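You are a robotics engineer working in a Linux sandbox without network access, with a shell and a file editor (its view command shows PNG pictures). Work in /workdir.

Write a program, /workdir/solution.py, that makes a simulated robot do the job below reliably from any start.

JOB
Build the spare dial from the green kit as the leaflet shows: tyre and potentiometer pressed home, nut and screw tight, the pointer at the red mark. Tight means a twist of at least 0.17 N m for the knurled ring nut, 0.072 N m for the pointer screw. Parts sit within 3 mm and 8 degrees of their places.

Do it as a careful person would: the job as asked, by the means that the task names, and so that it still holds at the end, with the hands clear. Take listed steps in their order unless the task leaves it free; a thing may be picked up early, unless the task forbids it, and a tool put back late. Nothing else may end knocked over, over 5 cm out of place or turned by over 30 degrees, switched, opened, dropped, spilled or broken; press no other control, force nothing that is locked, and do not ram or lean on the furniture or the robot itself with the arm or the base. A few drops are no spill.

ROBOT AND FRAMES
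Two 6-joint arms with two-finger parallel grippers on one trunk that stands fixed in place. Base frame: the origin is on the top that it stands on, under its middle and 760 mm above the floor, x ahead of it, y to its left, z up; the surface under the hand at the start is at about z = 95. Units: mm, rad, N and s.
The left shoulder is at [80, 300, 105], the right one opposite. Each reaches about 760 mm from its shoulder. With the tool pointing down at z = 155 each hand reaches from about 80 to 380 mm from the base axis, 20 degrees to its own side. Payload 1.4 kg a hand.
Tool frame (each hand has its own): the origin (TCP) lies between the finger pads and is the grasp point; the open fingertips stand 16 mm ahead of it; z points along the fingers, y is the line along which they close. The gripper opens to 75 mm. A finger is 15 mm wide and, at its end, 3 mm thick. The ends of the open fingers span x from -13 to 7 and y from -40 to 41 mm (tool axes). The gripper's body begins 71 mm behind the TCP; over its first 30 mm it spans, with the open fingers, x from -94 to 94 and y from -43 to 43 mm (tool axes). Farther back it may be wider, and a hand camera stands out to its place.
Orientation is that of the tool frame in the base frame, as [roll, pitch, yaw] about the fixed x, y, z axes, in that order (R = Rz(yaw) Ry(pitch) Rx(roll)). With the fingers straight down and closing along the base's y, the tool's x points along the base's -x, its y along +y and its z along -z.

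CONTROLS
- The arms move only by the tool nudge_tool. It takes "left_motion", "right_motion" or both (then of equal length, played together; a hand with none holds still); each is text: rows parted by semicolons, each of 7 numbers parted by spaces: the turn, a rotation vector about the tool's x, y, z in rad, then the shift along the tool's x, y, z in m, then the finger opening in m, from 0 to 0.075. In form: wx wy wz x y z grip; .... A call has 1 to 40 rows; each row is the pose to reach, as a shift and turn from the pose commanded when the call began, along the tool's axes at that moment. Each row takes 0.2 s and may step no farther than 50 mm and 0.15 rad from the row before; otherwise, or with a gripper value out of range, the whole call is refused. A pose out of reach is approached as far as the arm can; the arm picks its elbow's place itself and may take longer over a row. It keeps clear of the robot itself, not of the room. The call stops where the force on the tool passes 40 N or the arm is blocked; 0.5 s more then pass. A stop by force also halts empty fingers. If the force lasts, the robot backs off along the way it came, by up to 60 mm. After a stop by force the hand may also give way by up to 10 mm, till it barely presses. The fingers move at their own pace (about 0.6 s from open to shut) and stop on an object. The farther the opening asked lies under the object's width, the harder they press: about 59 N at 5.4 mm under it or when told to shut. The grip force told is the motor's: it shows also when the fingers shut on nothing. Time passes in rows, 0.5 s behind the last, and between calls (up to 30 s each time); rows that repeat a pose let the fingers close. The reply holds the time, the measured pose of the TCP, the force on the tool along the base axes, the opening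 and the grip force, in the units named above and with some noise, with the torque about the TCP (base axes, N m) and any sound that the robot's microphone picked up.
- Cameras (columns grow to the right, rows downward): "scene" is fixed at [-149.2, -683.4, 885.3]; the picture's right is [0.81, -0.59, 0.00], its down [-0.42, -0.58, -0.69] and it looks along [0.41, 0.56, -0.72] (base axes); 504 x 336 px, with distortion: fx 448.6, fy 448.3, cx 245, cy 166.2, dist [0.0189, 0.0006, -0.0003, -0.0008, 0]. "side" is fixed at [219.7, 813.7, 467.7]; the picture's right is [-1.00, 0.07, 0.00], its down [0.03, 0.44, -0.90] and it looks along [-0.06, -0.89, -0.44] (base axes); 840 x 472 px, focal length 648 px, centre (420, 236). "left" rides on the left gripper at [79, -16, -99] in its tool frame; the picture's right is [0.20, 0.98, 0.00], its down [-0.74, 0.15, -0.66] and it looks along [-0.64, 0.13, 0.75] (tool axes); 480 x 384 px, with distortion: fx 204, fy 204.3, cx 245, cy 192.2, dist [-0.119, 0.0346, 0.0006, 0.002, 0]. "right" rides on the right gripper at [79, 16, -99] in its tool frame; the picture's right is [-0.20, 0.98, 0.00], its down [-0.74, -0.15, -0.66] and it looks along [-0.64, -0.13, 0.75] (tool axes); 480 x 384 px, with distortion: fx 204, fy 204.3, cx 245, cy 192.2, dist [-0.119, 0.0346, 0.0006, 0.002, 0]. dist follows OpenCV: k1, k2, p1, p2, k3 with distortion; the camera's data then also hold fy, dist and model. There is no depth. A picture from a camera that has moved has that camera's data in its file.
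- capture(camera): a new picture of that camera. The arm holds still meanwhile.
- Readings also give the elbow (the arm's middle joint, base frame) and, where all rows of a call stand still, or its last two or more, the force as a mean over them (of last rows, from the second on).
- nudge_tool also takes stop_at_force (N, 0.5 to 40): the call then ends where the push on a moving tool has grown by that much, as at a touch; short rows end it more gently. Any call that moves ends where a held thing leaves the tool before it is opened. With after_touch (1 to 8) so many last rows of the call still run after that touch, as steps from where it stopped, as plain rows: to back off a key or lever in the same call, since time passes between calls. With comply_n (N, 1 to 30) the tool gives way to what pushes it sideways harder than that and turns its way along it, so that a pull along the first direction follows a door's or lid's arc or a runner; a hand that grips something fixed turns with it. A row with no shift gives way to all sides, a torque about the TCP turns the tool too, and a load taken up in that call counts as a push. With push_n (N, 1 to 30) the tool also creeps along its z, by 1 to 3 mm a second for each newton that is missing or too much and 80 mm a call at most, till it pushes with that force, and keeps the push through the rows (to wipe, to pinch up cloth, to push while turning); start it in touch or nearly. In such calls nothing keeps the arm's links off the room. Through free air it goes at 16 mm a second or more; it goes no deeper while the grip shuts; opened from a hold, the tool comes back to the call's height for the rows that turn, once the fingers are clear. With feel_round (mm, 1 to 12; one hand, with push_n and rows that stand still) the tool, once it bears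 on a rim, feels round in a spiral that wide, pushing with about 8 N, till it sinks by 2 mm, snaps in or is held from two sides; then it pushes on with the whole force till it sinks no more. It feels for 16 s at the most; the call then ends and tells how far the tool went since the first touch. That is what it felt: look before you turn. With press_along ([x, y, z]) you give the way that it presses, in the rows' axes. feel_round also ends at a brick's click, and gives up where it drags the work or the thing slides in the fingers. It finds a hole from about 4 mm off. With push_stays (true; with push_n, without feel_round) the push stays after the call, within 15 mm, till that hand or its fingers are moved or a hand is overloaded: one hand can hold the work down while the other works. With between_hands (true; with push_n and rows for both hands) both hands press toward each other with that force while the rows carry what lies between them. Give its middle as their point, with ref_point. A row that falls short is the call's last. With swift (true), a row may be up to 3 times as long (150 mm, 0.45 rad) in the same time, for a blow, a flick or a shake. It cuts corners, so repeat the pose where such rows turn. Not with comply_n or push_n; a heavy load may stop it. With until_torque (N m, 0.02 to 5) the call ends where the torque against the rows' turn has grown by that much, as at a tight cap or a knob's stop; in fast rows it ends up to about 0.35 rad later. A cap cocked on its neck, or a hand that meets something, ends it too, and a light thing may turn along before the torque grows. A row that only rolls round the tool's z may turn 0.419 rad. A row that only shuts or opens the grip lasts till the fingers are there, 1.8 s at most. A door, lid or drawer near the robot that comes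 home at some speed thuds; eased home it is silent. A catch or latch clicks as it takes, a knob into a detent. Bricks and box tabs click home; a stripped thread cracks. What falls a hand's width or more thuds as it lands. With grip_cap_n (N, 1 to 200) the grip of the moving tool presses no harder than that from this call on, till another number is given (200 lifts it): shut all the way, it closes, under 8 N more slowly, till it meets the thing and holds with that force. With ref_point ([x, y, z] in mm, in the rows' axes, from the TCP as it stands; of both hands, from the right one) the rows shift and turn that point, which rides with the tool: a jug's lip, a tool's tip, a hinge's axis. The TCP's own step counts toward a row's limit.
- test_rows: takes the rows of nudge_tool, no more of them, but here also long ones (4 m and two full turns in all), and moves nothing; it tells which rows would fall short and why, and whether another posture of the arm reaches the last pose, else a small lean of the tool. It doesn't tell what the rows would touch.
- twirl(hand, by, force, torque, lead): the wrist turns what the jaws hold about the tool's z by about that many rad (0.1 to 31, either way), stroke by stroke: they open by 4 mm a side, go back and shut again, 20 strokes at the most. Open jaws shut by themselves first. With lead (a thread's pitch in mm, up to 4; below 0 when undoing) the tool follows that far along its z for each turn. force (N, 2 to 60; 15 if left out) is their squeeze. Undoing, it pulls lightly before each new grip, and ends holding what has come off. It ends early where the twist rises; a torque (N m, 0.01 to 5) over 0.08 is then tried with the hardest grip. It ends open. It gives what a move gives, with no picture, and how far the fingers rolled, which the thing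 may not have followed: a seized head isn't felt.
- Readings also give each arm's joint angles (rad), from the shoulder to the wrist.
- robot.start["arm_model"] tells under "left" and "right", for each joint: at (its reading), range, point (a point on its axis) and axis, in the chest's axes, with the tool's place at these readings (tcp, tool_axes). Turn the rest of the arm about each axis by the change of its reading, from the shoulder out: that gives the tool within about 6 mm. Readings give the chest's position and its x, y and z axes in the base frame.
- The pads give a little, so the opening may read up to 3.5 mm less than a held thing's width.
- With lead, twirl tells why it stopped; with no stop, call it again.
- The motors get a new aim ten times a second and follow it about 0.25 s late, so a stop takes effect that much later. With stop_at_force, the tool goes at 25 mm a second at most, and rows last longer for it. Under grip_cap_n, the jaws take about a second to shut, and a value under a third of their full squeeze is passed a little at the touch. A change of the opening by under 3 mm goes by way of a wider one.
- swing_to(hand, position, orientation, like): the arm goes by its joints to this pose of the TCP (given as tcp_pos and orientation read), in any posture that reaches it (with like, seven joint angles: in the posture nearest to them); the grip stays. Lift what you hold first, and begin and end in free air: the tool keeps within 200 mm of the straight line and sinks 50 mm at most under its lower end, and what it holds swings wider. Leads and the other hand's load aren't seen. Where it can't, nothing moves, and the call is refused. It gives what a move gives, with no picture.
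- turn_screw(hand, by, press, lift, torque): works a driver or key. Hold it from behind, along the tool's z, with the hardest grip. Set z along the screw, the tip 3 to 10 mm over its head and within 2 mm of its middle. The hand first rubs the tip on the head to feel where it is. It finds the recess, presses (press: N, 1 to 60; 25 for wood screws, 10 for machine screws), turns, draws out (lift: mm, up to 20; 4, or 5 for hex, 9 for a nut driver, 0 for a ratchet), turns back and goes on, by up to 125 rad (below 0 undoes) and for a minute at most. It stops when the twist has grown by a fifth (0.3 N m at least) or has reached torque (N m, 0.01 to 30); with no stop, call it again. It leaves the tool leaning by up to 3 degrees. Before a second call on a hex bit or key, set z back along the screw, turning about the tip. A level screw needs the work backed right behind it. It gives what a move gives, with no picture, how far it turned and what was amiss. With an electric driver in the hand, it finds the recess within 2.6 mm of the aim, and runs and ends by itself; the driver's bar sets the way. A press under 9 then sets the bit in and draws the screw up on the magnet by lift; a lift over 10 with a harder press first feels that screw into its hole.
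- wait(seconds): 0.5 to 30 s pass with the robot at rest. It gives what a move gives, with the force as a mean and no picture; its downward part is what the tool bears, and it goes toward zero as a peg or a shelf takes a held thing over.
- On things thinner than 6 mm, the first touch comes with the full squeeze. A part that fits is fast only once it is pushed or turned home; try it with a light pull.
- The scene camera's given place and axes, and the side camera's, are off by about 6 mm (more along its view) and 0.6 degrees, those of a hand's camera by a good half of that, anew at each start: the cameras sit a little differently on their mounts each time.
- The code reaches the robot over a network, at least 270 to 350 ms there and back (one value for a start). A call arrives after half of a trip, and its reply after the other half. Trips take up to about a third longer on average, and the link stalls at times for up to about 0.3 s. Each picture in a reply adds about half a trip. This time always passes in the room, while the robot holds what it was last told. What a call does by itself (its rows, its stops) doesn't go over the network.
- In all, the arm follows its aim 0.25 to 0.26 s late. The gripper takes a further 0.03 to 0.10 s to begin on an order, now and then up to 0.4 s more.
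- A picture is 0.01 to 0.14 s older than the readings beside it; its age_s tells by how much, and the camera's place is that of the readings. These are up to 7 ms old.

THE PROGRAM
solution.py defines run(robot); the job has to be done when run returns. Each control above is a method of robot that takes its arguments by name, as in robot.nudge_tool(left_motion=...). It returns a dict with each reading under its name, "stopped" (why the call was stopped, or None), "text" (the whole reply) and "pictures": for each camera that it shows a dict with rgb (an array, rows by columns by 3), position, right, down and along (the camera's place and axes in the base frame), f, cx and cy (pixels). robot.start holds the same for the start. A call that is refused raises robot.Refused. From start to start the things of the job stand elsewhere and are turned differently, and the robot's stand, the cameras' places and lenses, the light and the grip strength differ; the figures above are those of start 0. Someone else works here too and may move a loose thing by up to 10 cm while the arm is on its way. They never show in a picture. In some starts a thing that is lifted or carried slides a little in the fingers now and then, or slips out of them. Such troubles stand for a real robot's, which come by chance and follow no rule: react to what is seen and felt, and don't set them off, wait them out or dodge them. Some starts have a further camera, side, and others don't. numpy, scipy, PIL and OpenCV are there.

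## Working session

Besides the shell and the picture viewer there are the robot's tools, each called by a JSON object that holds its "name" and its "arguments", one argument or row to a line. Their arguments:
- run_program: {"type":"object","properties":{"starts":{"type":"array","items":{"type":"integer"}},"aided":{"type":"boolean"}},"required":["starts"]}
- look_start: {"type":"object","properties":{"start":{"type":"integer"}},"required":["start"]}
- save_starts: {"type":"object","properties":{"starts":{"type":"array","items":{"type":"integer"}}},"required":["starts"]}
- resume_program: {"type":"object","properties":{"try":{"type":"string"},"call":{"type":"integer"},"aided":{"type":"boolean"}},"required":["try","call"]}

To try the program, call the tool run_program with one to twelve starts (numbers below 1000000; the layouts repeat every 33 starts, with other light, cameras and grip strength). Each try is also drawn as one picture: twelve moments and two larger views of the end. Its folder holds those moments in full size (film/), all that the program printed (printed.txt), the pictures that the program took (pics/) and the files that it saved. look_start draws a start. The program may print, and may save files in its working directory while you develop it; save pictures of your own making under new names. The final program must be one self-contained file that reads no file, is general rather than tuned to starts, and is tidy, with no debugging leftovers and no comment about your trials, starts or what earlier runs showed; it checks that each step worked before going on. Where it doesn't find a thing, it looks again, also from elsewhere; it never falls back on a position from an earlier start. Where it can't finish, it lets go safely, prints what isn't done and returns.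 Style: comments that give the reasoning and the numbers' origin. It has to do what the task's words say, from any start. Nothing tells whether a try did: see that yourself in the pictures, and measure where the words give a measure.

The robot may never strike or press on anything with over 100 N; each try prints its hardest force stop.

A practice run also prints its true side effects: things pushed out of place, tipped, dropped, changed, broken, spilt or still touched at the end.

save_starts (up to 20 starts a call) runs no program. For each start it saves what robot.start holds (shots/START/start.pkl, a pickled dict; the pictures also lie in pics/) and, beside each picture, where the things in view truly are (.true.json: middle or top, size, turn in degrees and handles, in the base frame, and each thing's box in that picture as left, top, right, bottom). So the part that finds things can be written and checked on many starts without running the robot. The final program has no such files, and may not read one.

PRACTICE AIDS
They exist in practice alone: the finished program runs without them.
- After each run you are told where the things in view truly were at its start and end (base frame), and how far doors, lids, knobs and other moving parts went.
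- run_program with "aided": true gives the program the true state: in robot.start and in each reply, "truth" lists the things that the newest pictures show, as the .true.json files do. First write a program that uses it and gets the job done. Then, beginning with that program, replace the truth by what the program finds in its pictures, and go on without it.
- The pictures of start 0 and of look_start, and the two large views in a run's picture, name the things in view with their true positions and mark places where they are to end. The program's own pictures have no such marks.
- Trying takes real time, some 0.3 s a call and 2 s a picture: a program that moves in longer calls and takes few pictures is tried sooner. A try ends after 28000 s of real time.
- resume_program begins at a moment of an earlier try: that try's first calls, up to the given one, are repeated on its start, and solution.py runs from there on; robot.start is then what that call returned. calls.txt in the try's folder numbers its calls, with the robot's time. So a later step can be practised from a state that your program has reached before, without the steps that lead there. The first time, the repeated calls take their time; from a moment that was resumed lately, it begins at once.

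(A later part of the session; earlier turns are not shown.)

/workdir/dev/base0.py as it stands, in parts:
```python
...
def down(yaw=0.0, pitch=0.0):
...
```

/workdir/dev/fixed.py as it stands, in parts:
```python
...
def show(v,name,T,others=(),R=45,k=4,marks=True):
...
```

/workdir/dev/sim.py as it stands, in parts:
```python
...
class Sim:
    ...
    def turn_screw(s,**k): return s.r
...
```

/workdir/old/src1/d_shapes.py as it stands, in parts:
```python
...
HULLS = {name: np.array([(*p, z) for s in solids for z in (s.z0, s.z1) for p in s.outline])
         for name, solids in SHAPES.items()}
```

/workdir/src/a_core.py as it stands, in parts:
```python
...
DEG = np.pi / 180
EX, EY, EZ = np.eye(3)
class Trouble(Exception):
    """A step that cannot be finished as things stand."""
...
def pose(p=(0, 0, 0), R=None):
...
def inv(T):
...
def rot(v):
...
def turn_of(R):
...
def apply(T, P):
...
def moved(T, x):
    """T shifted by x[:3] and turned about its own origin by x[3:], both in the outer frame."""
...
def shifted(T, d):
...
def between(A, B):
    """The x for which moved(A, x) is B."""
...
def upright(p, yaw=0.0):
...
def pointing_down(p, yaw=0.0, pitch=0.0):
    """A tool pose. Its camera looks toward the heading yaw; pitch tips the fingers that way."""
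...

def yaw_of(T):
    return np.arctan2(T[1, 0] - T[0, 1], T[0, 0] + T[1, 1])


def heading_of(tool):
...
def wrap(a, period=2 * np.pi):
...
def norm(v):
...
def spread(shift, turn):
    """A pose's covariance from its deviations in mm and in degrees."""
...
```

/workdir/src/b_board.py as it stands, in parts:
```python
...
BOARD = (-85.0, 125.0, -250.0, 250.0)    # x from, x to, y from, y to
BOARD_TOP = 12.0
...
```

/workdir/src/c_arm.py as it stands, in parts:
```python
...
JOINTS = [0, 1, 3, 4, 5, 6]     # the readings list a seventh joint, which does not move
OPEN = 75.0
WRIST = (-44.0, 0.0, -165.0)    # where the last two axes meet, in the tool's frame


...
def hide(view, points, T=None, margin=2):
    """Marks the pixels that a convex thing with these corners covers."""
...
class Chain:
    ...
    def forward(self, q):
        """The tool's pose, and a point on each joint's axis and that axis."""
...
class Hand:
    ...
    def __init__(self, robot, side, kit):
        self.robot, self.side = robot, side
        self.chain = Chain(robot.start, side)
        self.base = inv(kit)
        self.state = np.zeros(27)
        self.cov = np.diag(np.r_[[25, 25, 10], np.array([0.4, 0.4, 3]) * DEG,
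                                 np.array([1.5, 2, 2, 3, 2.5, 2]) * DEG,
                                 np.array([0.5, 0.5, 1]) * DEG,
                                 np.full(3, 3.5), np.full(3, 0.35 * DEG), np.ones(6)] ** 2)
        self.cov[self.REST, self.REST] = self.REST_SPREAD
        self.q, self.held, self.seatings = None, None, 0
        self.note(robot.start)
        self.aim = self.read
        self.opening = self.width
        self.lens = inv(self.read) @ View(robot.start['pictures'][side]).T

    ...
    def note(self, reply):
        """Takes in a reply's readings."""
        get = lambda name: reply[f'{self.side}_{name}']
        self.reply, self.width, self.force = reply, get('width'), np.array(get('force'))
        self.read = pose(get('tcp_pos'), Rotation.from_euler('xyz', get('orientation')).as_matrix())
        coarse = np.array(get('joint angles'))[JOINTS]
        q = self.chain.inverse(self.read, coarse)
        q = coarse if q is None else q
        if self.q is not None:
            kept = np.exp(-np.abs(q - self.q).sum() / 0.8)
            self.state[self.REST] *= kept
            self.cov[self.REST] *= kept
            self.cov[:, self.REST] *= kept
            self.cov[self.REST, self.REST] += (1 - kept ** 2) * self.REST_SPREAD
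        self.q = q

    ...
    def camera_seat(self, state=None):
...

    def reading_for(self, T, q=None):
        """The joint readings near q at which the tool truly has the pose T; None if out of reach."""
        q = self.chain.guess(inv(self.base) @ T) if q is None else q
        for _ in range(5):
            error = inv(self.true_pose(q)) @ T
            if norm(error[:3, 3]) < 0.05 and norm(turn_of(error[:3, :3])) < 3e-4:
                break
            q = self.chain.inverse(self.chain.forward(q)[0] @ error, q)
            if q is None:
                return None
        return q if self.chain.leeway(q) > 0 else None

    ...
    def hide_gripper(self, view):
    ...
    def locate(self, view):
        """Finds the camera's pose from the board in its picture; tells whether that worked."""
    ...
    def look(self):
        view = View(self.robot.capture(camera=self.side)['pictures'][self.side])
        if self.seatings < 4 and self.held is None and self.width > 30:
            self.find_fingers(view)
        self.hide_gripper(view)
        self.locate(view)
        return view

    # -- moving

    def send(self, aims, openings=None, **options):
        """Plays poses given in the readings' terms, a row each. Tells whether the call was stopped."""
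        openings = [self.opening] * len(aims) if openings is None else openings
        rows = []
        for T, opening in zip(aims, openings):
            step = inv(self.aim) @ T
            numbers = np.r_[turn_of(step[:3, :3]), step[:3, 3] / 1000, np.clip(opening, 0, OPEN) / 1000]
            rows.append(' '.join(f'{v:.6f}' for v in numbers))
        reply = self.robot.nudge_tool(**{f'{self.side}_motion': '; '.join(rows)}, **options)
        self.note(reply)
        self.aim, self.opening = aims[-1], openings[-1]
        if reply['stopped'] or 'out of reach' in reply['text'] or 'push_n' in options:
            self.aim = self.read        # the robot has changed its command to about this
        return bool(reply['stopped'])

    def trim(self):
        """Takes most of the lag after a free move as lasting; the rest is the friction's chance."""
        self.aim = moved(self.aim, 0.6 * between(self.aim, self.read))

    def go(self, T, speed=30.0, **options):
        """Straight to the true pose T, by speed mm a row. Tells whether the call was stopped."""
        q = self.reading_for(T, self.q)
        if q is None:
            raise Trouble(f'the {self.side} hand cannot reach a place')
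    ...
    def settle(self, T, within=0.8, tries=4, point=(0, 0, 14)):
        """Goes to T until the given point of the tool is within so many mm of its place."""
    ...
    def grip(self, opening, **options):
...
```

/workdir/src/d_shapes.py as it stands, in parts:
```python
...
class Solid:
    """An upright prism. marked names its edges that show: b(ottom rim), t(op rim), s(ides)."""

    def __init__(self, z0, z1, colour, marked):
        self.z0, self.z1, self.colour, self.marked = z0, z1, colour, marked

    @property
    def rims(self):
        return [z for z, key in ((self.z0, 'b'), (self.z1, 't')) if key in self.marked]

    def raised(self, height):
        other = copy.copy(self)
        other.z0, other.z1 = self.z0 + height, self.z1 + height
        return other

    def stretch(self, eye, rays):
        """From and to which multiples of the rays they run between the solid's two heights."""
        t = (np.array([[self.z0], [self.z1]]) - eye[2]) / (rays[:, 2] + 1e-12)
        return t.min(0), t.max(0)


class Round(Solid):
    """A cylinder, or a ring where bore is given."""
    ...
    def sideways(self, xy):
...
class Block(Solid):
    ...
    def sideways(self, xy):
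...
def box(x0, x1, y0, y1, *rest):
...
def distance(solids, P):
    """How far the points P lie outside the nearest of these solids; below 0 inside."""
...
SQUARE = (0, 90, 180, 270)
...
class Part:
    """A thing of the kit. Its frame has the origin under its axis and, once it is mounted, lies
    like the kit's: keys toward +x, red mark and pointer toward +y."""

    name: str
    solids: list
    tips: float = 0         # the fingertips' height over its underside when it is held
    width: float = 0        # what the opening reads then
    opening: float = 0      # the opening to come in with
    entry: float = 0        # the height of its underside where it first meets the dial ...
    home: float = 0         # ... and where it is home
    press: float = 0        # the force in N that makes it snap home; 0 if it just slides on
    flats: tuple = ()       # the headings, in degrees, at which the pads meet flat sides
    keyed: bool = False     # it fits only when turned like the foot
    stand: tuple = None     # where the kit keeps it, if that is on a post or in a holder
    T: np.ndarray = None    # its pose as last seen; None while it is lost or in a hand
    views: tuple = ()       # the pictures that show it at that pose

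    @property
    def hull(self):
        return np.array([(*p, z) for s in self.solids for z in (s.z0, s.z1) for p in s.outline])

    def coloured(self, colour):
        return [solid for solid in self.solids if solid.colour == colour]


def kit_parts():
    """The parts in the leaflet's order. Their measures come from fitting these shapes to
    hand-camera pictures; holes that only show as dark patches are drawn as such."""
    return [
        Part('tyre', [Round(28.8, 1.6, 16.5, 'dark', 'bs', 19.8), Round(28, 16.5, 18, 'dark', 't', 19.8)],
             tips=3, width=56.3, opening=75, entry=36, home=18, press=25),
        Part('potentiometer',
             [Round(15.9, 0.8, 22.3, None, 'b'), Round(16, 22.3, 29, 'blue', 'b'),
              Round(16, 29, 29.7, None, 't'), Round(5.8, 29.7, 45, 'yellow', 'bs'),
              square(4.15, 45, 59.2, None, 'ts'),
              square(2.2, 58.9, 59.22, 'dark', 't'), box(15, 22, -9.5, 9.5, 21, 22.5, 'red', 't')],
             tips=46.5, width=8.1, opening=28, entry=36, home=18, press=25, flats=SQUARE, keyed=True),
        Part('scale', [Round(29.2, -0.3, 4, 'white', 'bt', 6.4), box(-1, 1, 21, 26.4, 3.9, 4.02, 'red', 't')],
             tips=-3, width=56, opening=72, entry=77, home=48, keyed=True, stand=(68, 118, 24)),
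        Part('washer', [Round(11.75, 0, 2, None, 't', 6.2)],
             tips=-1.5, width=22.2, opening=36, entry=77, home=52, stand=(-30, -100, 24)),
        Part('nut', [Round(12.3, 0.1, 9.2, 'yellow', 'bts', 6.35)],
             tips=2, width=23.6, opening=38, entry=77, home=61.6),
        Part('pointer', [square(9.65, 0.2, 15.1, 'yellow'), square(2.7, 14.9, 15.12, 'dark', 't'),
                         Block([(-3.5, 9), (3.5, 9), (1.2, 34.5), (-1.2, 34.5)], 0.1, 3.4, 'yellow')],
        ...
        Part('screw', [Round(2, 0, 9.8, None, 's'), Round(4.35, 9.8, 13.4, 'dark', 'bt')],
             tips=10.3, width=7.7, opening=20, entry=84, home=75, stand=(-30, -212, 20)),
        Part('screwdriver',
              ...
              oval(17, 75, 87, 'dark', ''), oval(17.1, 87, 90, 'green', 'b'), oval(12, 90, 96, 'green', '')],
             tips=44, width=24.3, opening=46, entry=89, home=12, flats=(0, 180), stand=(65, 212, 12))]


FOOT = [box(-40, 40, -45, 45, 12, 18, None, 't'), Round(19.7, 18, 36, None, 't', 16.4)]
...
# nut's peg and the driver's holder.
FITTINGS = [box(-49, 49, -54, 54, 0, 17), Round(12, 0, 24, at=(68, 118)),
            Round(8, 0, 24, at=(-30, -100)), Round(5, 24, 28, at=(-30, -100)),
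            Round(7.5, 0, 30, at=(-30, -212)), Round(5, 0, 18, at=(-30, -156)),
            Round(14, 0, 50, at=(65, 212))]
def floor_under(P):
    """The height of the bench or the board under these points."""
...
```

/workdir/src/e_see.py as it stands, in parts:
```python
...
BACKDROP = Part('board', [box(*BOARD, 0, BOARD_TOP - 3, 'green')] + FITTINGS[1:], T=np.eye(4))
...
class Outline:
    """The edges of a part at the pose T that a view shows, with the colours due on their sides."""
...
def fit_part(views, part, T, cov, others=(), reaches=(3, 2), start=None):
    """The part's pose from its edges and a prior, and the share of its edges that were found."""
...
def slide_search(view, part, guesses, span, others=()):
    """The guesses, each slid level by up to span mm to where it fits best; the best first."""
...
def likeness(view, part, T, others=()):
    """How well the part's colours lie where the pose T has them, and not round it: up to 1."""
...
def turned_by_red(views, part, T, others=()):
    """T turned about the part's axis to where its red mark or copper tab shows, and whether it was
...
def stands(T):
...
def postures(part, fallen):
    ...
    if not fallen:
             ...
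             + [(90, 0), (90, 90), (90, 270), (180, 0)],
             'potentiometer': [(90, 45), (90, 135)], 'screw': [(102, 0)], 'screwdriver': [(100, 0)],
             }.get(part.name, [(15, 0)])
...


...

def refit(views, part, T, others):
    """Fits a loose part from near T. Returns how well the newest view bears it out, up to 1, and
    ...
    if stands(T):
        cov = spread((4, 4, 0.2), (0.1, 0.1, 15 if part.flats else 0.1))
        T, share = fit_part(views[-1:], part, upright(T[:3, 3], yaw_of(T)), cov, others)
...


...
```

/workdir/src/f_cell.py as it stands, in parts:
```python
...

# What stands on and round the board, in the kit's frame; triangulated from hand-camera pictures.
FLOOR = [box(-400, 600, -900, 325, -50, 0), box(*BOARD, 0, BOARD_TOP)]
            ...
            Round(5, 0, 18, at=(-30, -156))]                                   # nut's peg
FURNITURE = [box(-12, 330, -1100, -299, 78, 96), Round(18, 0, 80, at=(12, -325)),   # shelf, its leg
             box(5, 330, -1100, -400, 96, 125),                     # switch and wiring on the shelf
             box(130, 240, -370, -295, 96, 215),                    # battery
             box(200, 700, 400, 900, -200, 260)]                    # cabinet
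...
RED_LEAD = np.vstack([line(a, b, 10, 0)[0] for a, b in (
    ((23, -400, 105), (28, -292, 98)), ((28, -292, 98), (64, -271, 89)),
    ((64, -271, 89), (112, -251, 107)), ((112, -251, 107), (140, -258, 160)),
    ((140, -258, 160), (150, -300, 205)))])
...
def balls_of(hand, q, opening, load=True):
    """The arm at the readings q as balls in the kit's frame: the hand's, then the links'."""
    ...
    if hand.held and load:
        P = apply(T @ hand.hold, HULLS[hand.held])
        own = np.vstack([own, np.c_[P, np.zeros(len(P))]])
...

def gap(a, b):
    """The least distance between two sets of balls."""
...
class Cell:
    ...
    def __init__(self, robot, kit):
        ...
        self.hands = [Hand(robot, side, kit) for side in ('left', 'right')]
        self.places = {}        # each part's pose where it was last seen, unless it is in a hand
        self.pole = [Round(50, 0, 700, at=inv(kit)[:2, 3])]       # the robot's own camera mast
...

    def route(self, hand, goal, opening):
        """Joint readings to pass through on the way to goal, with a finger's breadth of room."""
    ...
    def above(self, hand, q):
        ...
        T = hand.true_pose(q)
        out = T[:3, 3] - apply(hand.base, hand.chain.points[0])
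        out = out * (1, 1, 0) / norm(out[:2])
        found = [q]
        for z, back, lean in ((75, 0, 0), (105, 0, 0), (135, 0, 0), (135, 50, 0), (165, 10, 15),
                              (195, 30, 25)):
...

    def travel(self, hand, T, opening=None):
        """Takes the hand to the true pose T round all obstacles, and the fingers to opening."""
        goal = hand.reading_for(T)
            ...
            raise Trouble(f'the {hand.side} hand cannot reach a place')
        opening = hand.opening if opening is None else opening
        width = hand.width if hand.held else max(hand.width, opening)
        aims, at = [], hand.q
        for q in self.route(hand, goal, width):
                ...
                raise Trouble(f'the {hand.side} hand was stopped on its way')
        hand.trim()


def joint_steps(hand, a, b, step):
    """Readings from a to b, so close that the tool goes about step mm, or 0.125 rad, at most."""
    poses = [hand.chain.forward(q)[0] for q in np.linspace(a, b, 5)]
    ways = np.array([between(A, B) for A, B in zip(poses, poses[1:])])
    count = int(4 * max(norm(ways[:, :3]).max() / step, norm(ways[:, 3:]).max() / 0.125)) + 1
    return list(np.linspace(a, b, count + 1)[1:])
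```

```bash
cd /workdir; python3 - <<'E'
s=open('src/f_cell.py').read()
a=s.index("FITTINGS = [box(-49"); b=s.index("FURNITURE = [box(-12")
s=s[:a]+s[b:]
s=s.replace("# What stands on and round the board, in the kit's frame; triangulated from hand-camera pictures.","# What stands round the board, in the kit's frame; triangulated from hand-camera pictures.")
s=s.replace("P = apply(T @ hand.hold, HULLS[hand.held])","P = apply(T @ hand.hold, hand.held.hull)")
a=s.index("        self.places = {}"); b=s.index("    def route(")
s=s[:a]+'''        self.parts = kit_parts()            # those not yet mounted, and the driver
        self.dial = Part('dial', list(FOOT), T=np.eye(4))
        self.mast = [Round(50, 0, 700, at=inv(kit)[:2, 3])]     # the robot's own camera mast
        for part in self.parts:
            part.T = part.stand and upright(part.stand)

    def other(self, hand):
        return self.hands[hand is self.hands[0]]

    def things(self, *but):
        return [part for part in self.parts + [self.dial] if part.T is not None and part not in but]

    def clearance(self, P, but=()):
        """How far the points P are from the kit's fittings and parts."""
        return np.min([distance(FITTINGS, P)] + [distance(part.solids, apply(inv(part.T), P))
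                                                 for part in self.things(*but)], 0)

    def room(self, hand, qs, opening, but=(), alone=False):
        """For each of the readings qs: the gaps to small things, to the bench and to the rest.

        alone leaves out the hand's load, and all of the other arm but its base."""
        arms = [balls_of(hand, q, opening, not alone) for q in qs]
        balls = np.array([np.vstack([own, links[8:]]) for own, links in arms])
        P, radius = balls[..., :3], balls[..., 3]
        large = np.minimum(distance(FURNITURE + self.mast, P),
                           norm(P[..., None, :] - RED_LEAD).min(-1) - 4)
        large = (large - radius).min(1)
        other = self.other(hand)
        others = np.vstack(balls_of(other, other.q, other.width))
        for i, (own, links) in enumerate(arms):
            large[i] = min(large[i], gap(own, links[:6]),
                           gap(balls[i], others[-15:-13] if alone else others) - 15)
        return np.c_[(self.clearance(P, but) - radius).min(1),
                     (distance(FLOOR, P) - radius).min(1), large]

    def rate(self, hand, T, way, opening, but=()):
        """How well the hand can come to the pose T from way (a vector) off: 0 for not at all, to 1."""
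        q = hand.reading_for(T)
        off = None if q is None else hand.reading_for(shifted(T, way), q)
        if off is None:
            return 0.0
        small, floor, large = self.room(hand, [q, (q + off) / 2, off], opening, but, True).min(0)
        leeway = min(hand.chain.leeway(q), hand.chain.leeway(off))
        # Full marks from 8 mm to small things, 24 mm to furniture and 0.25 rad to the joints' ends.
        return np.clip([(small - 0.5) / 7.5, (large - 6) / 18, (leeway - 0.03) / 0.22, 99 * floor],
                       0, 1).prod()

'''+s[b:]
s=s.replace('''        out = T[:3, 3] - apply(hand.base, hand.chain.points[0])
        out = out * (1, 1, 0) / norm(out[:2])
        found = [q]
''','''        out, found = level(hand.bearing(T[:3, 3])), [q]
''')
s=s.replace('''        hand.trim()


def joint_steps''','''        hand.trim()

    def park(self, hand):
        """Takes the hand out to its own side, where it is in nobody's way or light."""
        side = 1 if hand.side == 'left' else -1
        T = pointing_down(hand.shoulder * (1, 1, 0) + (140, side * 170, 150), side * 50 * DEG)
        if norm(hand.tool[:3, 3] - T[:3, 3]) > 40:
            self.travel(hand, T, OPEN)

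    def make_way(self, hand):
        """Parks the other hand, so that this one has the board to itself."""
        self.park(self.other(hand))


def joint_steps''')
s=s.replace('''        opening = hand.opening if opening is None else opening
        width = hand.width if hand.held else max(hand.width, opening)
''','''        opening = hand.opening if hand.held else opening
        width = hand.width if hand.held else max(hand.width, opening)
''').replace('''def travel(self, hand, T, opening=None):
        """Takes the hand to the true pose T round all obstacles, and the fingers to opening."""''','''def travel(self, hand, T, opening=OPEN):
        """Takes the hand to the true pose T round all obstacles, and empty fingers to opening."""''')
s=s.replace("self.travel(hand, T, OPEN)","self.travel(hand, T)")
open('src/f_cell.py','w').write(s)

s=open('src/a_core.py').read()
s=s.replace('''def yaw_of(T):''','''def level(heading):
    return np.array([np.cos(heading), np.sin(heading), 0])


def yaw_of(T):''')
open('src/a_core.py','w').write(s)

s=open('src/c_arm.py').read()
s=s.replace('''OPEN = 75.0
''','''OPEN = 75.0
TIP = 16.5                      # the fingertips ahead of the TCP: 16 as told, and the pads' skin
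''')
s=s.replace('''        self.q, self.held, self.seatings = None, None, 0
''','''        self.shoulder = apply(self.base, self.chain.points[0])
        self.held, self.hold = None, None       # the part in the fingers, and its pose in the tool's frame
        self.q, self.seatings = None, 0
''')
s=s.replace('''    def reading_for(self, T, q=None):''','''    @property
    def load(self):
        """The pose of the part that the hand holds."""
        return self.tool @ self.hold

    def bearing(self, p):
        """The heading from the shoulder to p; with it the wrist's roll is in mid range."""
        return np.arctan2(p[1] - self.shoulder[1], p[0] - self.shoulder[0])

    def reading_for(self, T, q=None):''')
s=s.replace('''        self.reply, self.width, self.force = reply, get('width'), np.array(get('force'))
''','''        self.reply, self.width, self.squeeze = reply, get('width'), get('grip_force')
        self.twist = get('moment')[2]
''')
s=s.replace('''        self.hide_gripper(view)
        self.locate(view)
        return view
''','''        self.hide_gripper(view)
        if self.held:
            view.T = self.camera_seat()
            self.hold = see_hold(view, self.held, self.hold)
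            hide(view, apply(self.hold, self.held.hull))
        self.locate(view)
        return view
''')
s=s.replace('''            self.aim = self.read        # the robot has changed its command to about this
        return bool(reply['stopped'])
''','''            self.aim = self.read        # the robot has changed its command to about this
        self.check_load()
        return bool(reply['stopped'])

    def check_load(self):
        """Fingers that have shut far under the width of their load have lost it."""
        if self.held and self.width < 0.6 * self.held.width:
            part, self.held = self.held, None
            part.last = self.load[:3, 3]
            raise Trouble(f'the {part.name} has slipped out of the fingers')
''')
s+='''
    def rise(self, by):
        """Straight up, as far of the way as the wrist's range allows."""
        for share in (1, 0.7, 0.4):
            T = shifted(self.tool, share * by * EZ)
            if self.reading_for(T, self.q) is not None:
                return self.go(T, speed=12)

    def press(self, force, aims=None, **options):
        """Pushes straight down with this force through the rows: 2 s where none are given."""
        aims = [self.aim] * 10 if aims is None else aims
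        self.send(aims, push_n=force, press_along=(-self.tool[2, :3]).tolist(), **options)
'''
open('src/c_arm.py','w').write(s)

s=open('src/d_shapes.py').read()
s=s.replace('''    T: np.ndarray = None    # its pose as last seen; None while it is lost or in a hand
    views: tuple = ()       # the pictures that show it at that pose
''','''    proof: float = 0.55     # the match, up to 1, that it reaches in a picture and other things don't
    T: np.ndarray = None    # its pose as last seen; None while it is lost or in a hand
    views: tuple = ()       # the pictures that show it at that pose
    last: np.ndarray = None     # where it was when it got lost
''')
s=s.replace("press=25, flats=SQUARE, keyed=True),","press=25, flats=SQUARE, keyed=True,\n             proof=0.42),")
s=s.replace("stand=(-30, -100, 24)),","stand=(-30, -100, 24), proof=0.5),")
s=s.replace("stand=(-30, -212, 20)),","stand=(-30, -212, 20), proof=0.3),")
s=s.replace("stand=(65, 212, 12))]","stand=(65, 212, 12),\n             proof=0.45)]")
open('src/d_shapes.py','w').write(s)

s=open('src/e_see.py').read()
s=s.replace('''def refit(views, part, T, others):''','''def refit(views, part, T, others, slack=4):''')
s=s.replace("cov = spread((4, 4, 0.2), (0.1, 0.1, 15 if part.flats else 0.1))","cov = spread((slack, slack, 0.2), (0.1, 0.1, 15 if part.flats else 0.1))")
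s+='''

def see_hold(view, part, hold):
    """The pose of a held part in the tool's frame, which is the view's.

    The fit is good to 1 mm and so is the pose known from gripping, so only a clear slide or turn
    counts. The fingers hide too much of the screw."""
    if part.name == 'screw':
        return hold
    cov = spread((3, 0.3, 3), (1, 6, 1))        # it can only slide and turn along the pads
    fit = lambda start: fit_part([view], part, hold, cov, (), (4, 3, 2), start)
    T, share = fit(hold)
    if share < 0.6:
        for x, z in ((0, 4), (0, 8), (0, -4), (4, 0), (-4, 0)):
            other, more = fit(shifted(hold, (x, 0, z)))
            if more > share + 0.08:
                T, share = other, more
    middle = (0, 0, part.tips)
    change = norm(apply(T, middle) - apply(hold, middle)), norm(between(hold, T)[3:])
    return T if share > 0.45 and (change[0] > 1.8 or change[1] > 2.5 * DEG) else hold
'''
open('src/e_see.py','w').write(s)
E
git -C /workdir status >/dev/null 2>&1 || echo nogit
rm src/g_plan.py
cat > src/g_find.py <<'E'


# ---------------------------------------------------------------------------- looking round

# Tool poses (place, heading, pitch) whose pictures together show the board and the bench round it.
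SURVEY = [((-60, -190, 175), 40, 10), ((-20, -140, 110), 60, 0),
          ((20, 100, 185), -20, 15), ((0, 40, 130), -30, 0)]
# Plain shapes first: what is found no longer misleads the search for the rest.
LOOSE = ['tyre', 'nut', 'potentiometer', 'pointer']


class Scout(Cell):
    """Keeps track of where the parts are."""

    def __init__(self, robot, kit):
        super().__init__(robot, kit)
        self.view = None        # the newest picture

    def look(self, hand):
        """A picture in which the board is found, and with it the hand's true pose."""
        for _ in range(2):
            self.view = hand.look()
            if self.view.located:
                break
        return self.view

    def look_from(self, hand, T):
        """The view from the tool pose T; None if the hand cannot get there."""
        if hand.held or self.rate(hand, T, 0 * EZ, OPEN) == 0:
            return None
        try:
            self.make_way(hand)
            self.travel(hand, T)
        except Trouble as trouble:
            print(f'{trouble}; looking from elsewhere')
            return None
        return self.look(hand)

    def nearer_first(self, p):
        return sorted(self.hands, key=lambda hand: norm(hand.shoulder[:2] - p[:2]))

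    def survey_views(self):
        for place, heading, pitch in SURVEY:
            for hand in self.nearer_first(np.array(place)):
                view = self.look_from(hand, pointing_down(place, heading * DEG, pitch * DEG))
                if view is not None:
                    yield view
                    break

    def views_round(self, p):
        """Pictures of the place p from three sides, then of the whole bench, then of its rim."""
        rim = [(x, y) for x in (-110, 60) for y in (-240, -80, 80, 240)]
        places = [p] + sorted(np.array(rim, float), key=lambda other: norm(other - p[:2]))
        for place in places:
            for turn in (0, 70, -70) if place is p else (0,):
                tries = [(hand, back) for hand in self.nearer_first(place) for back in (30, -20, 80)]
                for hand, back in tries:
                    heading = hand.bearing(place) + turn * DEG
                    T = pointing_down((*place[:2], 135) - back * level(heading), heading)
                    view = self.look_from(hand, T)
                    if view is not None:
                        yield view
                        break
            if place is p:
                yield from self.survey_views()

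    def backdrop(self, part):
        return [BACKDROP] + self.things(part)

    def confirm(self, part, view):
        """Refines the part's pose from the view, or finds it gone. A view that cannot tell leaves it."""
        others = self.backdrop(part)
        near = norm(view.T[:3, 3] - part.T[:3, 3]) < 300
        if not (near and view.located and Outline(view, part, part.T, others).in_sight > 0.45):
            return False
        views, T = part.views[-3:] + (view,), part.T
        if part.stand and norm(T[:3, 3] - part.stand) < 4:
            quality, T = refit(views, part, upright(part.stand, yaw_of(T)), others, slack=0.7)
        else:
            turns = np.array([0, -12, 12, -24, 24] if part.flats and stands(T) else [0]) * DEG
            guesses = slide_search(view, part, [T @ upright(0, turn) for turn in turns], 8, others)
            quality, T = max((refit(views, part, guess, others) for guess in [T] + guesses[:2]),
                             key=lambda found: found[0])
        if quality < part.proof:
            part.T, part.views, part.last = None, (), part.T[:3, 3]
            return False
        part.T, part.views = T, views
        return True

    def search(self, part, views):
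        """Takes the best match of the part in these views for its pose, if that is good enough."""
        others, best = self.backdrop(part), (part.proof, None, None)
        views = [view for view in views if view.located]
        for fallen in (False, True):
            for view in views:
                found = [search(view, part, others, fallen)]
                if part.stand and not fallen:
                    found.append(refit([view], part, upright(part.stand), others, slack=0.7))
                # With more freedom a fallen posture matches a little better by chance.
                best = max([best] + [(quality - 0.04 * fallen, T, view) for quality, T in found],
                           key=lambda match: match[0])
            # A part across the board's rim may be propped on it and yet pass for a level one.
            if best[1] is not None and best[0] > part.proof + 0.1 and not on_rim(part, best[1]):
                break
        if best[1] is not None:
            part.T, part.views = best[1], (best[2],)
            for view in views:
                if view is not best[2] and likeness(view, part, part.T, others) > 0.5:
                    part.views = (view,) + part.views

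    def orient(self, part):
        """Turns a part with a red mark as its pictures show. Tells whether they leave no doubt."""
        if not part.coloured('red') or not stands(part.T):
            return True
        T, votes = turned_by_red(part.views, part, part.T, self.backdrop(part))
        if part.flats:          # the flats tell the turn more finely, but for a quarter
            off = wrap(yaw_of(part.T) - yaw_of(T), 90 * DEG)
            T = T @ upright(0, off if abs(off) < 25 * DEG else 0)
        part.T = T
        return votes > 0.3

    def find(self, part):
        """Looks from one place after another until the part is seen, and how it is turned."""
        if part.T is None and self.view is not None:
            self.search(part, [self.view])
        if part.T is not None and self.orient(part):
            return
        place = part.last if part.T is None else part.T[:3, 3]
        for count, view in enumerate(self.views_round(np.zeros(3) if place is None else place)):
            if part.T is not None:
                self.confirm(part, view)
            if part.T is None:
                self.search(part, [view])
            if part.T is not None and (self.orient(part) or count >= 2):
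                return
        raise Trouble(f'the {part.name} is nowhere to be seen')

    def survey(self):
        """Lifts both hands from where they start, and finds the parts that lie about."""
        for hand in self.hands:
            # Up, back and leaning outward: the hands start over the leaflet and the wiring.
            T = hand.tool
            out = level(hand.bearing(T[:3, 3]))
            back = min(100, norm(T[:2, 3] - hand.shoulder[:2]) - 200)
            hand.go(moved(T, np.r_[35 * EZ - back * out, np.cross(out, EZ) * 10 * DEG]))
        views = list(self.survey_views())
        for part in sorted((p for p in self.parts if not p.stand), key=lambda p: LOOSE.index(p.name)):
            self.search(part, views)
        self.view = None


def on_rim(part, T):
    """Whether some of the part lies over the board and some beside it, or nearly so."""
    outside = box(*BOARD, 0, 0).sideways(apply(T, part.hull)[:, :2])
    return outside.min() < 6 and outside.max() > -6
E
cat > src/h_handle.py <<'E'


# ---------------------------------------------------------------------------- taking and placing

BITE = 4        # mm from the fingertips back to the middle of the pads' contact
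FAIR = 0.04     # the least rating of a grasp that is taken without a second try at it


def grasp_point(part):
    return np.array([0, 0, part.tips + BITE])


def straight_grasps(part):
    """Tool poses in the part's frame that have the fingers along its axis."""
    return [pointing_down((0, 0, part.tips + TIP), heading * DEG)
            for heading in part.flats or range(0, 360, 15)]


def gripped(part, tool):
    """The part's pose in the tool's frame once the pads have squared and centred it."""
    hold = inv(tool) @ part.T
    heading = np.arctan2(-hold[1, 0], hold[1, 1])       # of the pads, about the part's axis
    if part.flats:
        heading = min(np.array(part.flats) * DEG, key=lambda flat: abs(wrap(flat - heading)))
    normal = hold[:3, :3] @ level(heading + np.pi / 2)
    axis = np.cross(normal, EY)
    R = rot(axis * np.arctan2(norm(axis), normal[1]) / (norm(axis) + 1e-9)) @ hold[:3, :3]
    return pose(apply(hold, grasp_point(part)) * (1, 0, 1) - R @ grasp_point(part), R)


def off_the_floor(part, T):
    """The tool pose T, drawn back until the open fingers just clear bench and board."""
    tips = np.array([(x, y * (part.opening / 2 + d), TIP) for x in (-7.5, 7.5) for y in (-1, 1)
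                     for d in (-part.opening / 4, 3)])
    P = apply(T, tips)
    return T @ pose((0, 0, min(0, (P[:, 2] - floor_under(P)).min() / -T[2, 2])))


def any_grasps(part):
    """Tool poses that hold the part somehow, each with marks up to 1, the best first."""
    found = []
    for heading in range(0, 360, 15):
        for pitch in (0, 20, -20, 35, -35):
            for roll in (0, 15, -15):
                T = pointing_down(apply(part.T, grasp_point(part)), heading * DEG, pitch * DEG)
                T = T @ pose(R=rot(EX * roll * DEG)) @ pose((0, 0, BITE - TIP))
                raised = off_the_floor(part, T)
                # Shutting turns the part by this much; rolling on its side costs it nothing.
                turn = turn_of(part.T[:3, :3].T @ (T @ gripped(part, T))[:3, :3])
                askew = norm(turn * (1, 1, part.T[2, 2])) / DEG
                marks = (1 - askew / 25) * (1 - abs(pitch) / 100 - abs(roll) / 60)
                if askew < 20 and norm(raised[:3, 3] - T[:3, 3]) < 5:
                    found.append((marks, raised))
    return sorted(found, key=lambda grasp: -grasp[0])


def turns_of(part, T):
    """The poses at T that will do: one for a keyed part, any turn for the others."""
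    return [T @ upright(0, yaw * DEG) for yaw in ([0] if part.keyed else range(0, 360, 15))]


class Handler(Scout):
    """Takes parts, turns them in its grip by way of the board, and puts them down."""

    def rate_pick(self, hand, part, T):
        return self.rate(hand, T, -30 * T[:3, 2], part.opening)

    def rate_put(self, hand, part, hold, goal):
        rise = part.entry + 10 - goal[2, 3] if norm(goal[:2, 3]) < 5 else 30
        return self.rate(hand, goal @ inv(hold), rise * EZ, part.opening, (part, self.dial)
                         if norm(goal[:2, 3]) < 5 else (part,))

    def home_of(self, part):
        """Where on the dial the part is to be brought."""
        return self.dial.T @ upright((0, 0, part.entry if part.name == 'screwdriver' else part.home))

    def direct_grasp(self, part):
        """The best (marks, hand, tool pose) that takes the part to the dial in one go."""
        best = (0, None, None)
        for hand in self.hands:
            grasps = straight_grasps(part)
            tools = [off_the_floor(part, part.T @ G) for G in grasps]
            picks = [self.rate_pick(hand, part, T) for T in tools]
            if max(picks) == 0:
                continue
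            puts = [self.rate_put(hand, part, inv(G), self.home_of(part)) for G in grasps]
            for T, pick, put in zip(tools, picks, puts):
                # The camera sees most of the board when it looks along it, toward the middle.
                sight = np.cos(heading_of(T) - np.arctan2(-T[1, 3], 150 - T[0, 3]))
                marks = pick * (put if part.keyed else max(puts)) * (0.85 + 0.15 * sight)
                if marks > best[0]:
                    best = (marks, hand, T)
        return best

    def resting_places(self, part, hand, hold):
        """Poses (marks, pose) in which the hand can stand the part up on the board, nearest first."""
        if part.name in ('screw', 'screwdriver'):       # these stand only where the kit keeps them
            spots = np.array([part.stand], float)
        else:
            spots = np.array([(x, y, BOARD_TOP) for x in range(-45, 86, 20) for y in range(-210, 211, 20)])
            radius = norm(part.hull[:, :2]).max()
            spots = spots[self.clearance(spots + 8 * EZ, [part]) > radius + 16]
            spots = spots[box(*BOARD, 0, 0).sideways(spots[:, :2]) < -radius - 3]
            # The arm is most at ease some 300 mm from its shoulder, and the way should be short.
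            effort = np.abs(norm((spots - hand.shoulder)[:, :2]) - 300) + 0.3 * norm(spots)
            spots = spots[np.argsort(effort)][::3][:6]
        for spot in spots:
            for yaw in range(0, 360, 15):
                goal = upright(spot, yaw * DEG)
                marks = self.rate_put(hand, part, hold, goal)
                if marks > 0:
                    yield marks, goal

    def plan(self, part):
        """The hand and the tool pose with which to take the part."""
        best = self.direct_grasp(part) if stands(part.T) else (0, None, None)
        if best[0] < FAIR:
            options = [(marks * self.rate_pick(hand, part, T), hand, T)
                       for marks, T in any_grasps(part)[:120] for hand in self.hands]
            for marks, hand, T in sorted(options, key=lambda option: -option[0])[:12]:
                if marks > 2 * best[0] and any(put > FAIR for put, _ in
                                               self.resting_places(part, hand, gripped(part, T))):
                    return hand, T
        if best[0] == 0:
            raise Trouble(f'no hand can take the {part.name} where it lies')
        return best[1:]

    def hover(self, part):
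        """Brings a hand over the part and sees it there. Returns the hand and its grasp on it."""
        for _ in range(6):
            for other in self.parts:
                if other.T is None or other is part and part.views:
                    self.find(other)
            hand, T = self.plan(part)
            before, grasp = part.T, inv(part.T) @ T
            self.make_way(hand)
            self.travel(hand, T @ pose((0, 0, -35)), part.opening)
            view = self.look(hand)
            for other in self.parts:        # someone may have moved any of them meanwhile
                if other is not part and not other.stand:
                    self.confirm(other, view)
            if not self.confirm(part, view):
                if part.T is not None:
                    part.T, part.views, part.last = None, (), part.T[:3, 3]
            elif self.orient(part):
                change = between(before, part.T)
                if norm(change[:3]) < 6 and norm(change[3:]) < 10 * DEG:
                    return hand, grasp
        raise Trouble(f'the {part.name} is never found where it was seen')

    def take(self, part):
        """Picks the part up and returns the hand that holds it."""
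        hand, grasp = self.hover(part)
        tool = lambda back: off_the_floor(part, part.T @ grasp) @ pose((0, 0, -back))
        hand.go(tool(16))
        self.confirm(part, self.look(hand))
        if part.T is None:
            raise Trouble(f'the {part.name} is gone from under the hand')
        hand.settle(tool(14), 1.2)
        if hand.go(tool(1), speed=4, stop_at_force=8) and norm(between(hand.tool, tool(0))[:3]) > 4:
            raise Trouble(f'the fingers have met something on the way to the {part.name}')
        self.look(hand)
        hand.settle(tool(0))
        hand.grip(0)
        # Across the corners a square is up to 1.41 times as wide.
        if not 0.8 * part.width < hand.width < part.width * (1.5 if part.flats else 1.1) + 1.5:
            hand.grip(part.opening)
            raise Trouble(f'the fingers have missed the {part.name}')
        hand.held, hand.hold = part, gripped(part, hand.tool)
        part.T, part.views = None, ()
        hand.rise(50 if part.name == 'screwdriver' else 28)     # out of the holder, off the post
        self.look(hand)
        return hand

    def best_goal(self, hand, T):
        """The best (marks, pose) for the held part among those at T that will do."""
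        def marks(goal):
            turn = abs(wrap(heading_of(goal @ inv(hand.hold)) - hand.bearing(T[:3, 3])))
            return self.rate_put(hand, hand.held, hand.hold, goal) * (1 - 0.1 * turn)
        return max(((marks(goal), goal) for goal in turns_of(hand.held, T)), key=lambda g: g[0])

    def bring(self, part):
        """Gets the part into a hand that can take it to the dial. Returns the hand and the goal."""
        hand = next((hand for hand in self.hands if hand.held is part), None)
        for _ in range(4):
            hand = hand or self.take(part)
            marks, goal = self.best_goal(hand, self.home_of(part))
            # Pushing works only with the fingers about along the part's axis.
            if marks > 0 and hand.hold[2, 2] < -np.cos(12 * DEG):
                return hand, goal
            self.stand_up(hand)
            hand = None
        raise Trouble(f'the {part.name} cannot be held the right way')

    def stand_up(self, hand):
        """Puts the held part down upright, where and so turned that it is easily taken to the dial."""
        part, best = hand.held, (0, None)
        options = list(self.resting_places(part, hand, hand.hold))
        for put, goal in sorted(options, key=lambda option: -round(option[0], 1)):
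            if put > best[0]:
                part.T = goal
                best = max(best, (put * max(self.direct_grasp(part)[0], 1e-3), goal), key=lambda b: b[0])
                part.T = None
            if best[0] > 0.5:
                break
        if best[1] is None:
            raise Trouble(f'there is no place to put the {part.name} down')
        self.put_down(hand, best[1])

    def put_down(self, hand, goal):
        part = hand.held
        height = {'screwdriver': 43, 'screw': 14}.get(part.name, 8)     # over the holder's mouth
        self.align(hand, lambda: shifted(goal, height * EZ))
        self.lower(hand, goal)
        if hand.load[2, 3] > goal[2, 3] + 6:
            hand.press(4, [hand.aim] * 3, feel_round=4)
        if hand.load[2, 3] > goal[2, 3] + 9:
            raise Trouble(f'the {part.name} does not come down to its place')
        part.T = upright((*hand.load[:2, 3], goal[2, 3]), yaw_of(hand.load))
        self.let_go(hand)
        self.confirm(part, self.look(hand))

    def align(self, hand, place):
        """Carries the held part to the pose place(), which pictures on the way may correct."""
        tool = lambda up=0: shifted(place(), up * EZ) @ inv(hand.hold)
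        self.make_way(hand)
        self.travel(hand, tool(6))
        for _ in range(2):
            self.see_dial(self.look(hand))
            hand.settle(tool(), 0.7, point=hand.hold[:3, 3])

    def lower(self, hand, goal):
        """Down at 10 mm a second until the held part bears, or to 3 mm under the goal."""
        hand.go(shifted(goal, -3 * EZ) @ inv(hand.hold), speed=2, stop_at_force=6)

    def let_go(self, hand):
        part, hand.held = hand.held, None
        hand.grip(part.opening)
        hand.rise(35)

    def see_dial(self, view):
        """The foot has 1 mm of play in its nest, and each push may shift it."""
        if view.located and norm(view.tool[:2, 3]) < 40:
            T, share = fit_part([view], self.dial, np.eye(4), spread((1, 1, 0.01), (0.01, 0.01, 1)),
                                [BACKDROP], start=self.dial.T)
            if share > 0.4:
                self.dial.T = T
E
cat > src/i_job.py <<'E'


# ---------------------------------------------------------------------------- the job

NUT_SEAT = 54       # the nut's underside once it is down on the washer
SWING = 1.7         # rad either way of a stroke on the nut; the wrist's roll ends at 2.06


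class Job(Handler):
    """The leaflet's steps."""

    def mount(self, part):
        """Takes the part, puts it in its place on the dial and sees that it sits there."""
        hand, goal = self.bring(part)
        turn = yaw_of(inv(self.dial.T) @ goal)
        at = lambda z: self.dial.T @ upright((0, 0, z), turn)
        high = lambda: hand.load[2, 3] - part.home
        self.align(hand, lambda: at(part.entry + 4))
        self.lower(hand, at(part.home))
        if high() > 5:          # it bears on a rim
            hand.press(6, [hand.aim] * 3, feel_round=4)
        if high() > 2.2 and part.keyed:
            hand.press(5, [hand.aim @ hand.hold @ upright(0, a * DEG) @ inv(hand.hold)
                           for a in (0, 0, 3, 6, 9, 6, 3, 0, -3, -6, -9, -6, -3, 0)])
        snapped = False
        if part.press and high() < 6:
            hand.press(part.press)
            snapped = 'snap' in hand.reply['text']
        if not snapped and high() > 3:
            hand.rise(part.entry + 5 - hand.load[2, 3])
            raise Trouble(f'the {part.name} does not go home')
        self.let_go(hand)
        self.check_seat(hand, part, part.home)
        self.parts.remove(part)
        self.dial.solids += [solid.raised(part.home) for solid in part.solids]

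    def check_seat(self, hand, part, height):
        view = self.look(hand)

    def sweep(self, hand, middle, end, step, opening, **options):
        """Sets the fingers to opening and turns the tool about the dial's axis to middle + end."""
        begin = wrap(heading_of(hand.tool) - middle)
        turns = np.linspace(begin, end, int(abs(end - begin) / step) + 2)[1:]
        qs = [hand.reading_for(self.on_nut(middle + turn)) for turn in turns]
        if any(q is None for q in qs):
            raise Trouble(f'the {hand.side} hand cannot turn the nut')
        aims = [hand.aim] * 3 + [hand.chain.forward(q)[0] for q in qs + qs[-1:]]
        return hand.send(aims, [opening] * len(aims), swift=step > 0.1, **options)

    def on_nut(self, heading):
        """With the tips 3 mm over the washer, the pads meet the nut all the way down its thread."""
        return pointing_down((*self.dial.T[:2, 3], NUT_SEAT + 3 + TIP), heading)

    def tighten_nut(self, nut):
        """Runs the nut down with a light grip, stroke by stroke, then tightens it with the full one."""
        def ease(hand):
            return min(self.rate(hand, self.on_nut(hand.bearing(np.zeros(2)) + turn), 30 * EZ,
                                 nut.opening, [self.dial]) for turn in (-SWING, 0, SWING))
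        hand = max(self.nearer_first(np.zeros(2)), key=ease)
        middle = hand.bearing(np.zeros(2))
        self.make_way(hand)
        self.travel(hand, shifted(self.on_nut(middle), 30 * EZ), nut.opening)
        self.see_dial(self.look(hand))
        hand.settle(shifted(self.on_nut(middle), 22 * EZ), 1.2)
        if hand.go(self.on_nut(middle), speed=5, stop_at_force=8):
            raise Trouble('the fingers have met something on the way to the nut')
        for stroke in range(26):        # the thread takes about 13 strokes
            self.sweep(hand, middle, SWING, 0.35, 34)
            self.see_dial(self.look(hand))
            seated = self.sweep(hand, middle, -SWING, 0.25, nut.width - 1.2, until_torque=0.12)
            if seated:
                self.sweep(hand, middle, 1.0, 0.35, 34)
                hand.settle(self.on_nut(middle + 1.0))
                free = hand.twist
                hand.grip(0)
                self.sweep(hand, middle, 0, 0.04, 0, until_torque=0.32)
                if hand.twist - free > 0.25:
                    break
        else:
            raise Trouble('the nut does not get tight')
        hand.grip(nut.opening)
        hand.rise(35)
        self.dial.solids[-1] = nut.solids[0].raised(NUT_SEAT)
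        self.check_seat(hand, nut, NUT_SEAT)

    def tighten_screw(self, driver):
        hand, goal = self.bring(driver)
        turn = yaw_of(inv(self.dial.T) @ goal)
        self.align(hand, lambda: self.dial.T @ upright((0, 0, driver.entry + 5), turn))
        self.drive(hand)

    def drive(self, hand):
        reply = self.robot.turn_screw(hand=hand.side, by=60, press=10, lift=4, torque=0.13)
        hand.note(reply)
        hand.aim = hand.read
        hand.check_load()
        hand.rise(12)
        self.look(hand)

    def put_back(self, driver):
        hand = next(hand for hand in self.hands if hand.held is driver)
        self.put_down(hand, upright(driver.stand))

    def recover(self):
        """Draws the hands up out of whatever they are at."""
        self.view = None
        for hand in self.hands:
            if hand.tool[2, 3] < 125:
                hand.rise(20)

    def persist(self, step, *args):
        """Tries a step until it works, six times at most."""
        for tries_left in range(5, -1, -1):
            try:
                return step(*args)
            except Trouble as trouble:
                print(f'{trouble}; {tries_left} tries left')
                if not tries_left:
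                    raise
            try:
                self.recover()
            except Trouble as trouble:
                print(trouble)

    def steps(self):
        tyre, potentiometer, scale, washer, nut, pointer, screw, driver = self.parts
        return [('press the tyre home', self.mount, tyre),
                ('press the potentiometer home', self.mount, potentiometer),
                ('put the scale on', self.mount, scale), ('put the washer on', self.mount, washer),
                ('put the nut on', self.mount, nut), ('tighten the nut', self.tighten_nut, nut),
                ('press the pointer on', self.mount, pointer), ('put the screw in', self.mount, screw),
                ('tighten the screw', self.tighten_screw, driver),
                ('put the screwdriver back', self.put_back, driver)]
E
sed -n 1,60p src/f_cell.py
```

```text
nogit


# ---------------------------------------------------------------------------- room to move

# What stands round the board, in the kit's frame; triangulated from hand-camera pictures.
FLOOR = [box(-400, 600, -900, 325, -50, 0), box(*BOARD, 0, BOARD_TOP)]
FURNITURE = [box(-12, 330, -1100, -299, 78, 96), Round(18, 0, 80, at=(12, -325)),   # shelf, its leg
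             box(5, 330, -1100, -400, 96, 125),                     # switch and wiring on the shelf
             box(130, 240, -370, -295, 96, 215),                    # battery
             box(200, 700, 400, 900, -200, 260)]                    # cabinet
FURNITURE += [box(130 + 0.78 * z, 400, -145, 275, z, z + 20) for z in range(0, 300, 20)]   # leaflet
RED_LEAD = np.vstack([line(a, b, 10, 0)[0] for a, b in (
    ((23, -400, 105), (28, -292, 98)), ((28, -292, 98), (64, -271, 89)),
    ((64, -271, 89), (112, -251, 107)), ((112, -251, 107), (140, -258, 160)),
    ((140, -258, 160), (150, -300, 205)))])

# The hand as balls (x, y, z, radius): one finger, with y from half the opening, and the rest.
FINGER_BALLS = np.array([(x, y, z, r) for xs, y, z, r in (
    ((5, 0, -5), 1.4, 14, 1.8), ((5, -2, -10), 2, 8, 2.6), ((4, -6, -16), 2.8, 0, 3.4),
    ((3, -10, -24), 3.8, -11, 4.6), ((0, -18, -37), 8, -30, 9), ((-4, -30, -58), 12, -52, 13))
    for x in xs])
BODY_BALLS = np.array([(x, y, -86, 20) for x in (-75, -45, -15) for y in (-34, 0, 34)]
                      + [(30, 0, -112, 20), (-44, 0, -130, 36), (*WRIST, 48)])


def balls_of(hand, q, opening, load=True):
    """The arm at the readings q as balls in the kit's frame: the hand's, then the links'."""
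    T = hand.true_pose(q)
    read, points, axes = hand.chain.forward(q)
    fingers = [(FINGER_BALLS + (0, opening / 2, 0, 0)) * (1, sign, 1, 1) for sign in (-1, 1)]
    own = np.vstack(fingers + [BODY_BALLS, (*hand.lens[:3, 3], 22)])
    own[:, :3] = apply(T, own[:, :3])
    if hand.held and load:
        P = apply(T @ hand.hold, hand.held.hull)
        own = np.vstack([own, np.c_[P, np.zeros(len(P))]])
    links = np.vstack([np.linspace(points[0] - (0, 0, 30), points[1], 2),      # base
                       np.linspace(points[1], points[2], 7)[1:],               # upper arm
                       np.linspace(points[2], points[3], 7)[1:], points[4]])   # forearm, wrist motor
    links = np.vstack([apply(hand.base, links[:8]), apply(T @ inv(read), links[8:])])
    return own, np.c_[links, np.full(len(links), 42.0)]


def gap(a, b):
    """The least distance between two sets of balls."""
    return (norm(a[:, None, :3] - b[:, :3]) - a[:, 3:] - b[:, 3]).min()


class Cell:
    """Both arms and what they must keep clear of."""

    def __init__(self, robot, kit):
        self.robot = robot
        self.hands = [Hand(robot, side, kit) for side in ('left', 'right')]
        self.parts = kit_parts()            # those not yet mounted, and the driver
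        self.dial = Part('dial', list(FOOT), T=np.eye(4))
        self.mast = [Round(50, 0, 700, at=inv(kit)[:2, 3])]     # the robot's own camera mast
        for part in self.parts:
            part.T = part.stand and upright(part.stand)

    def other(self, hand):
```

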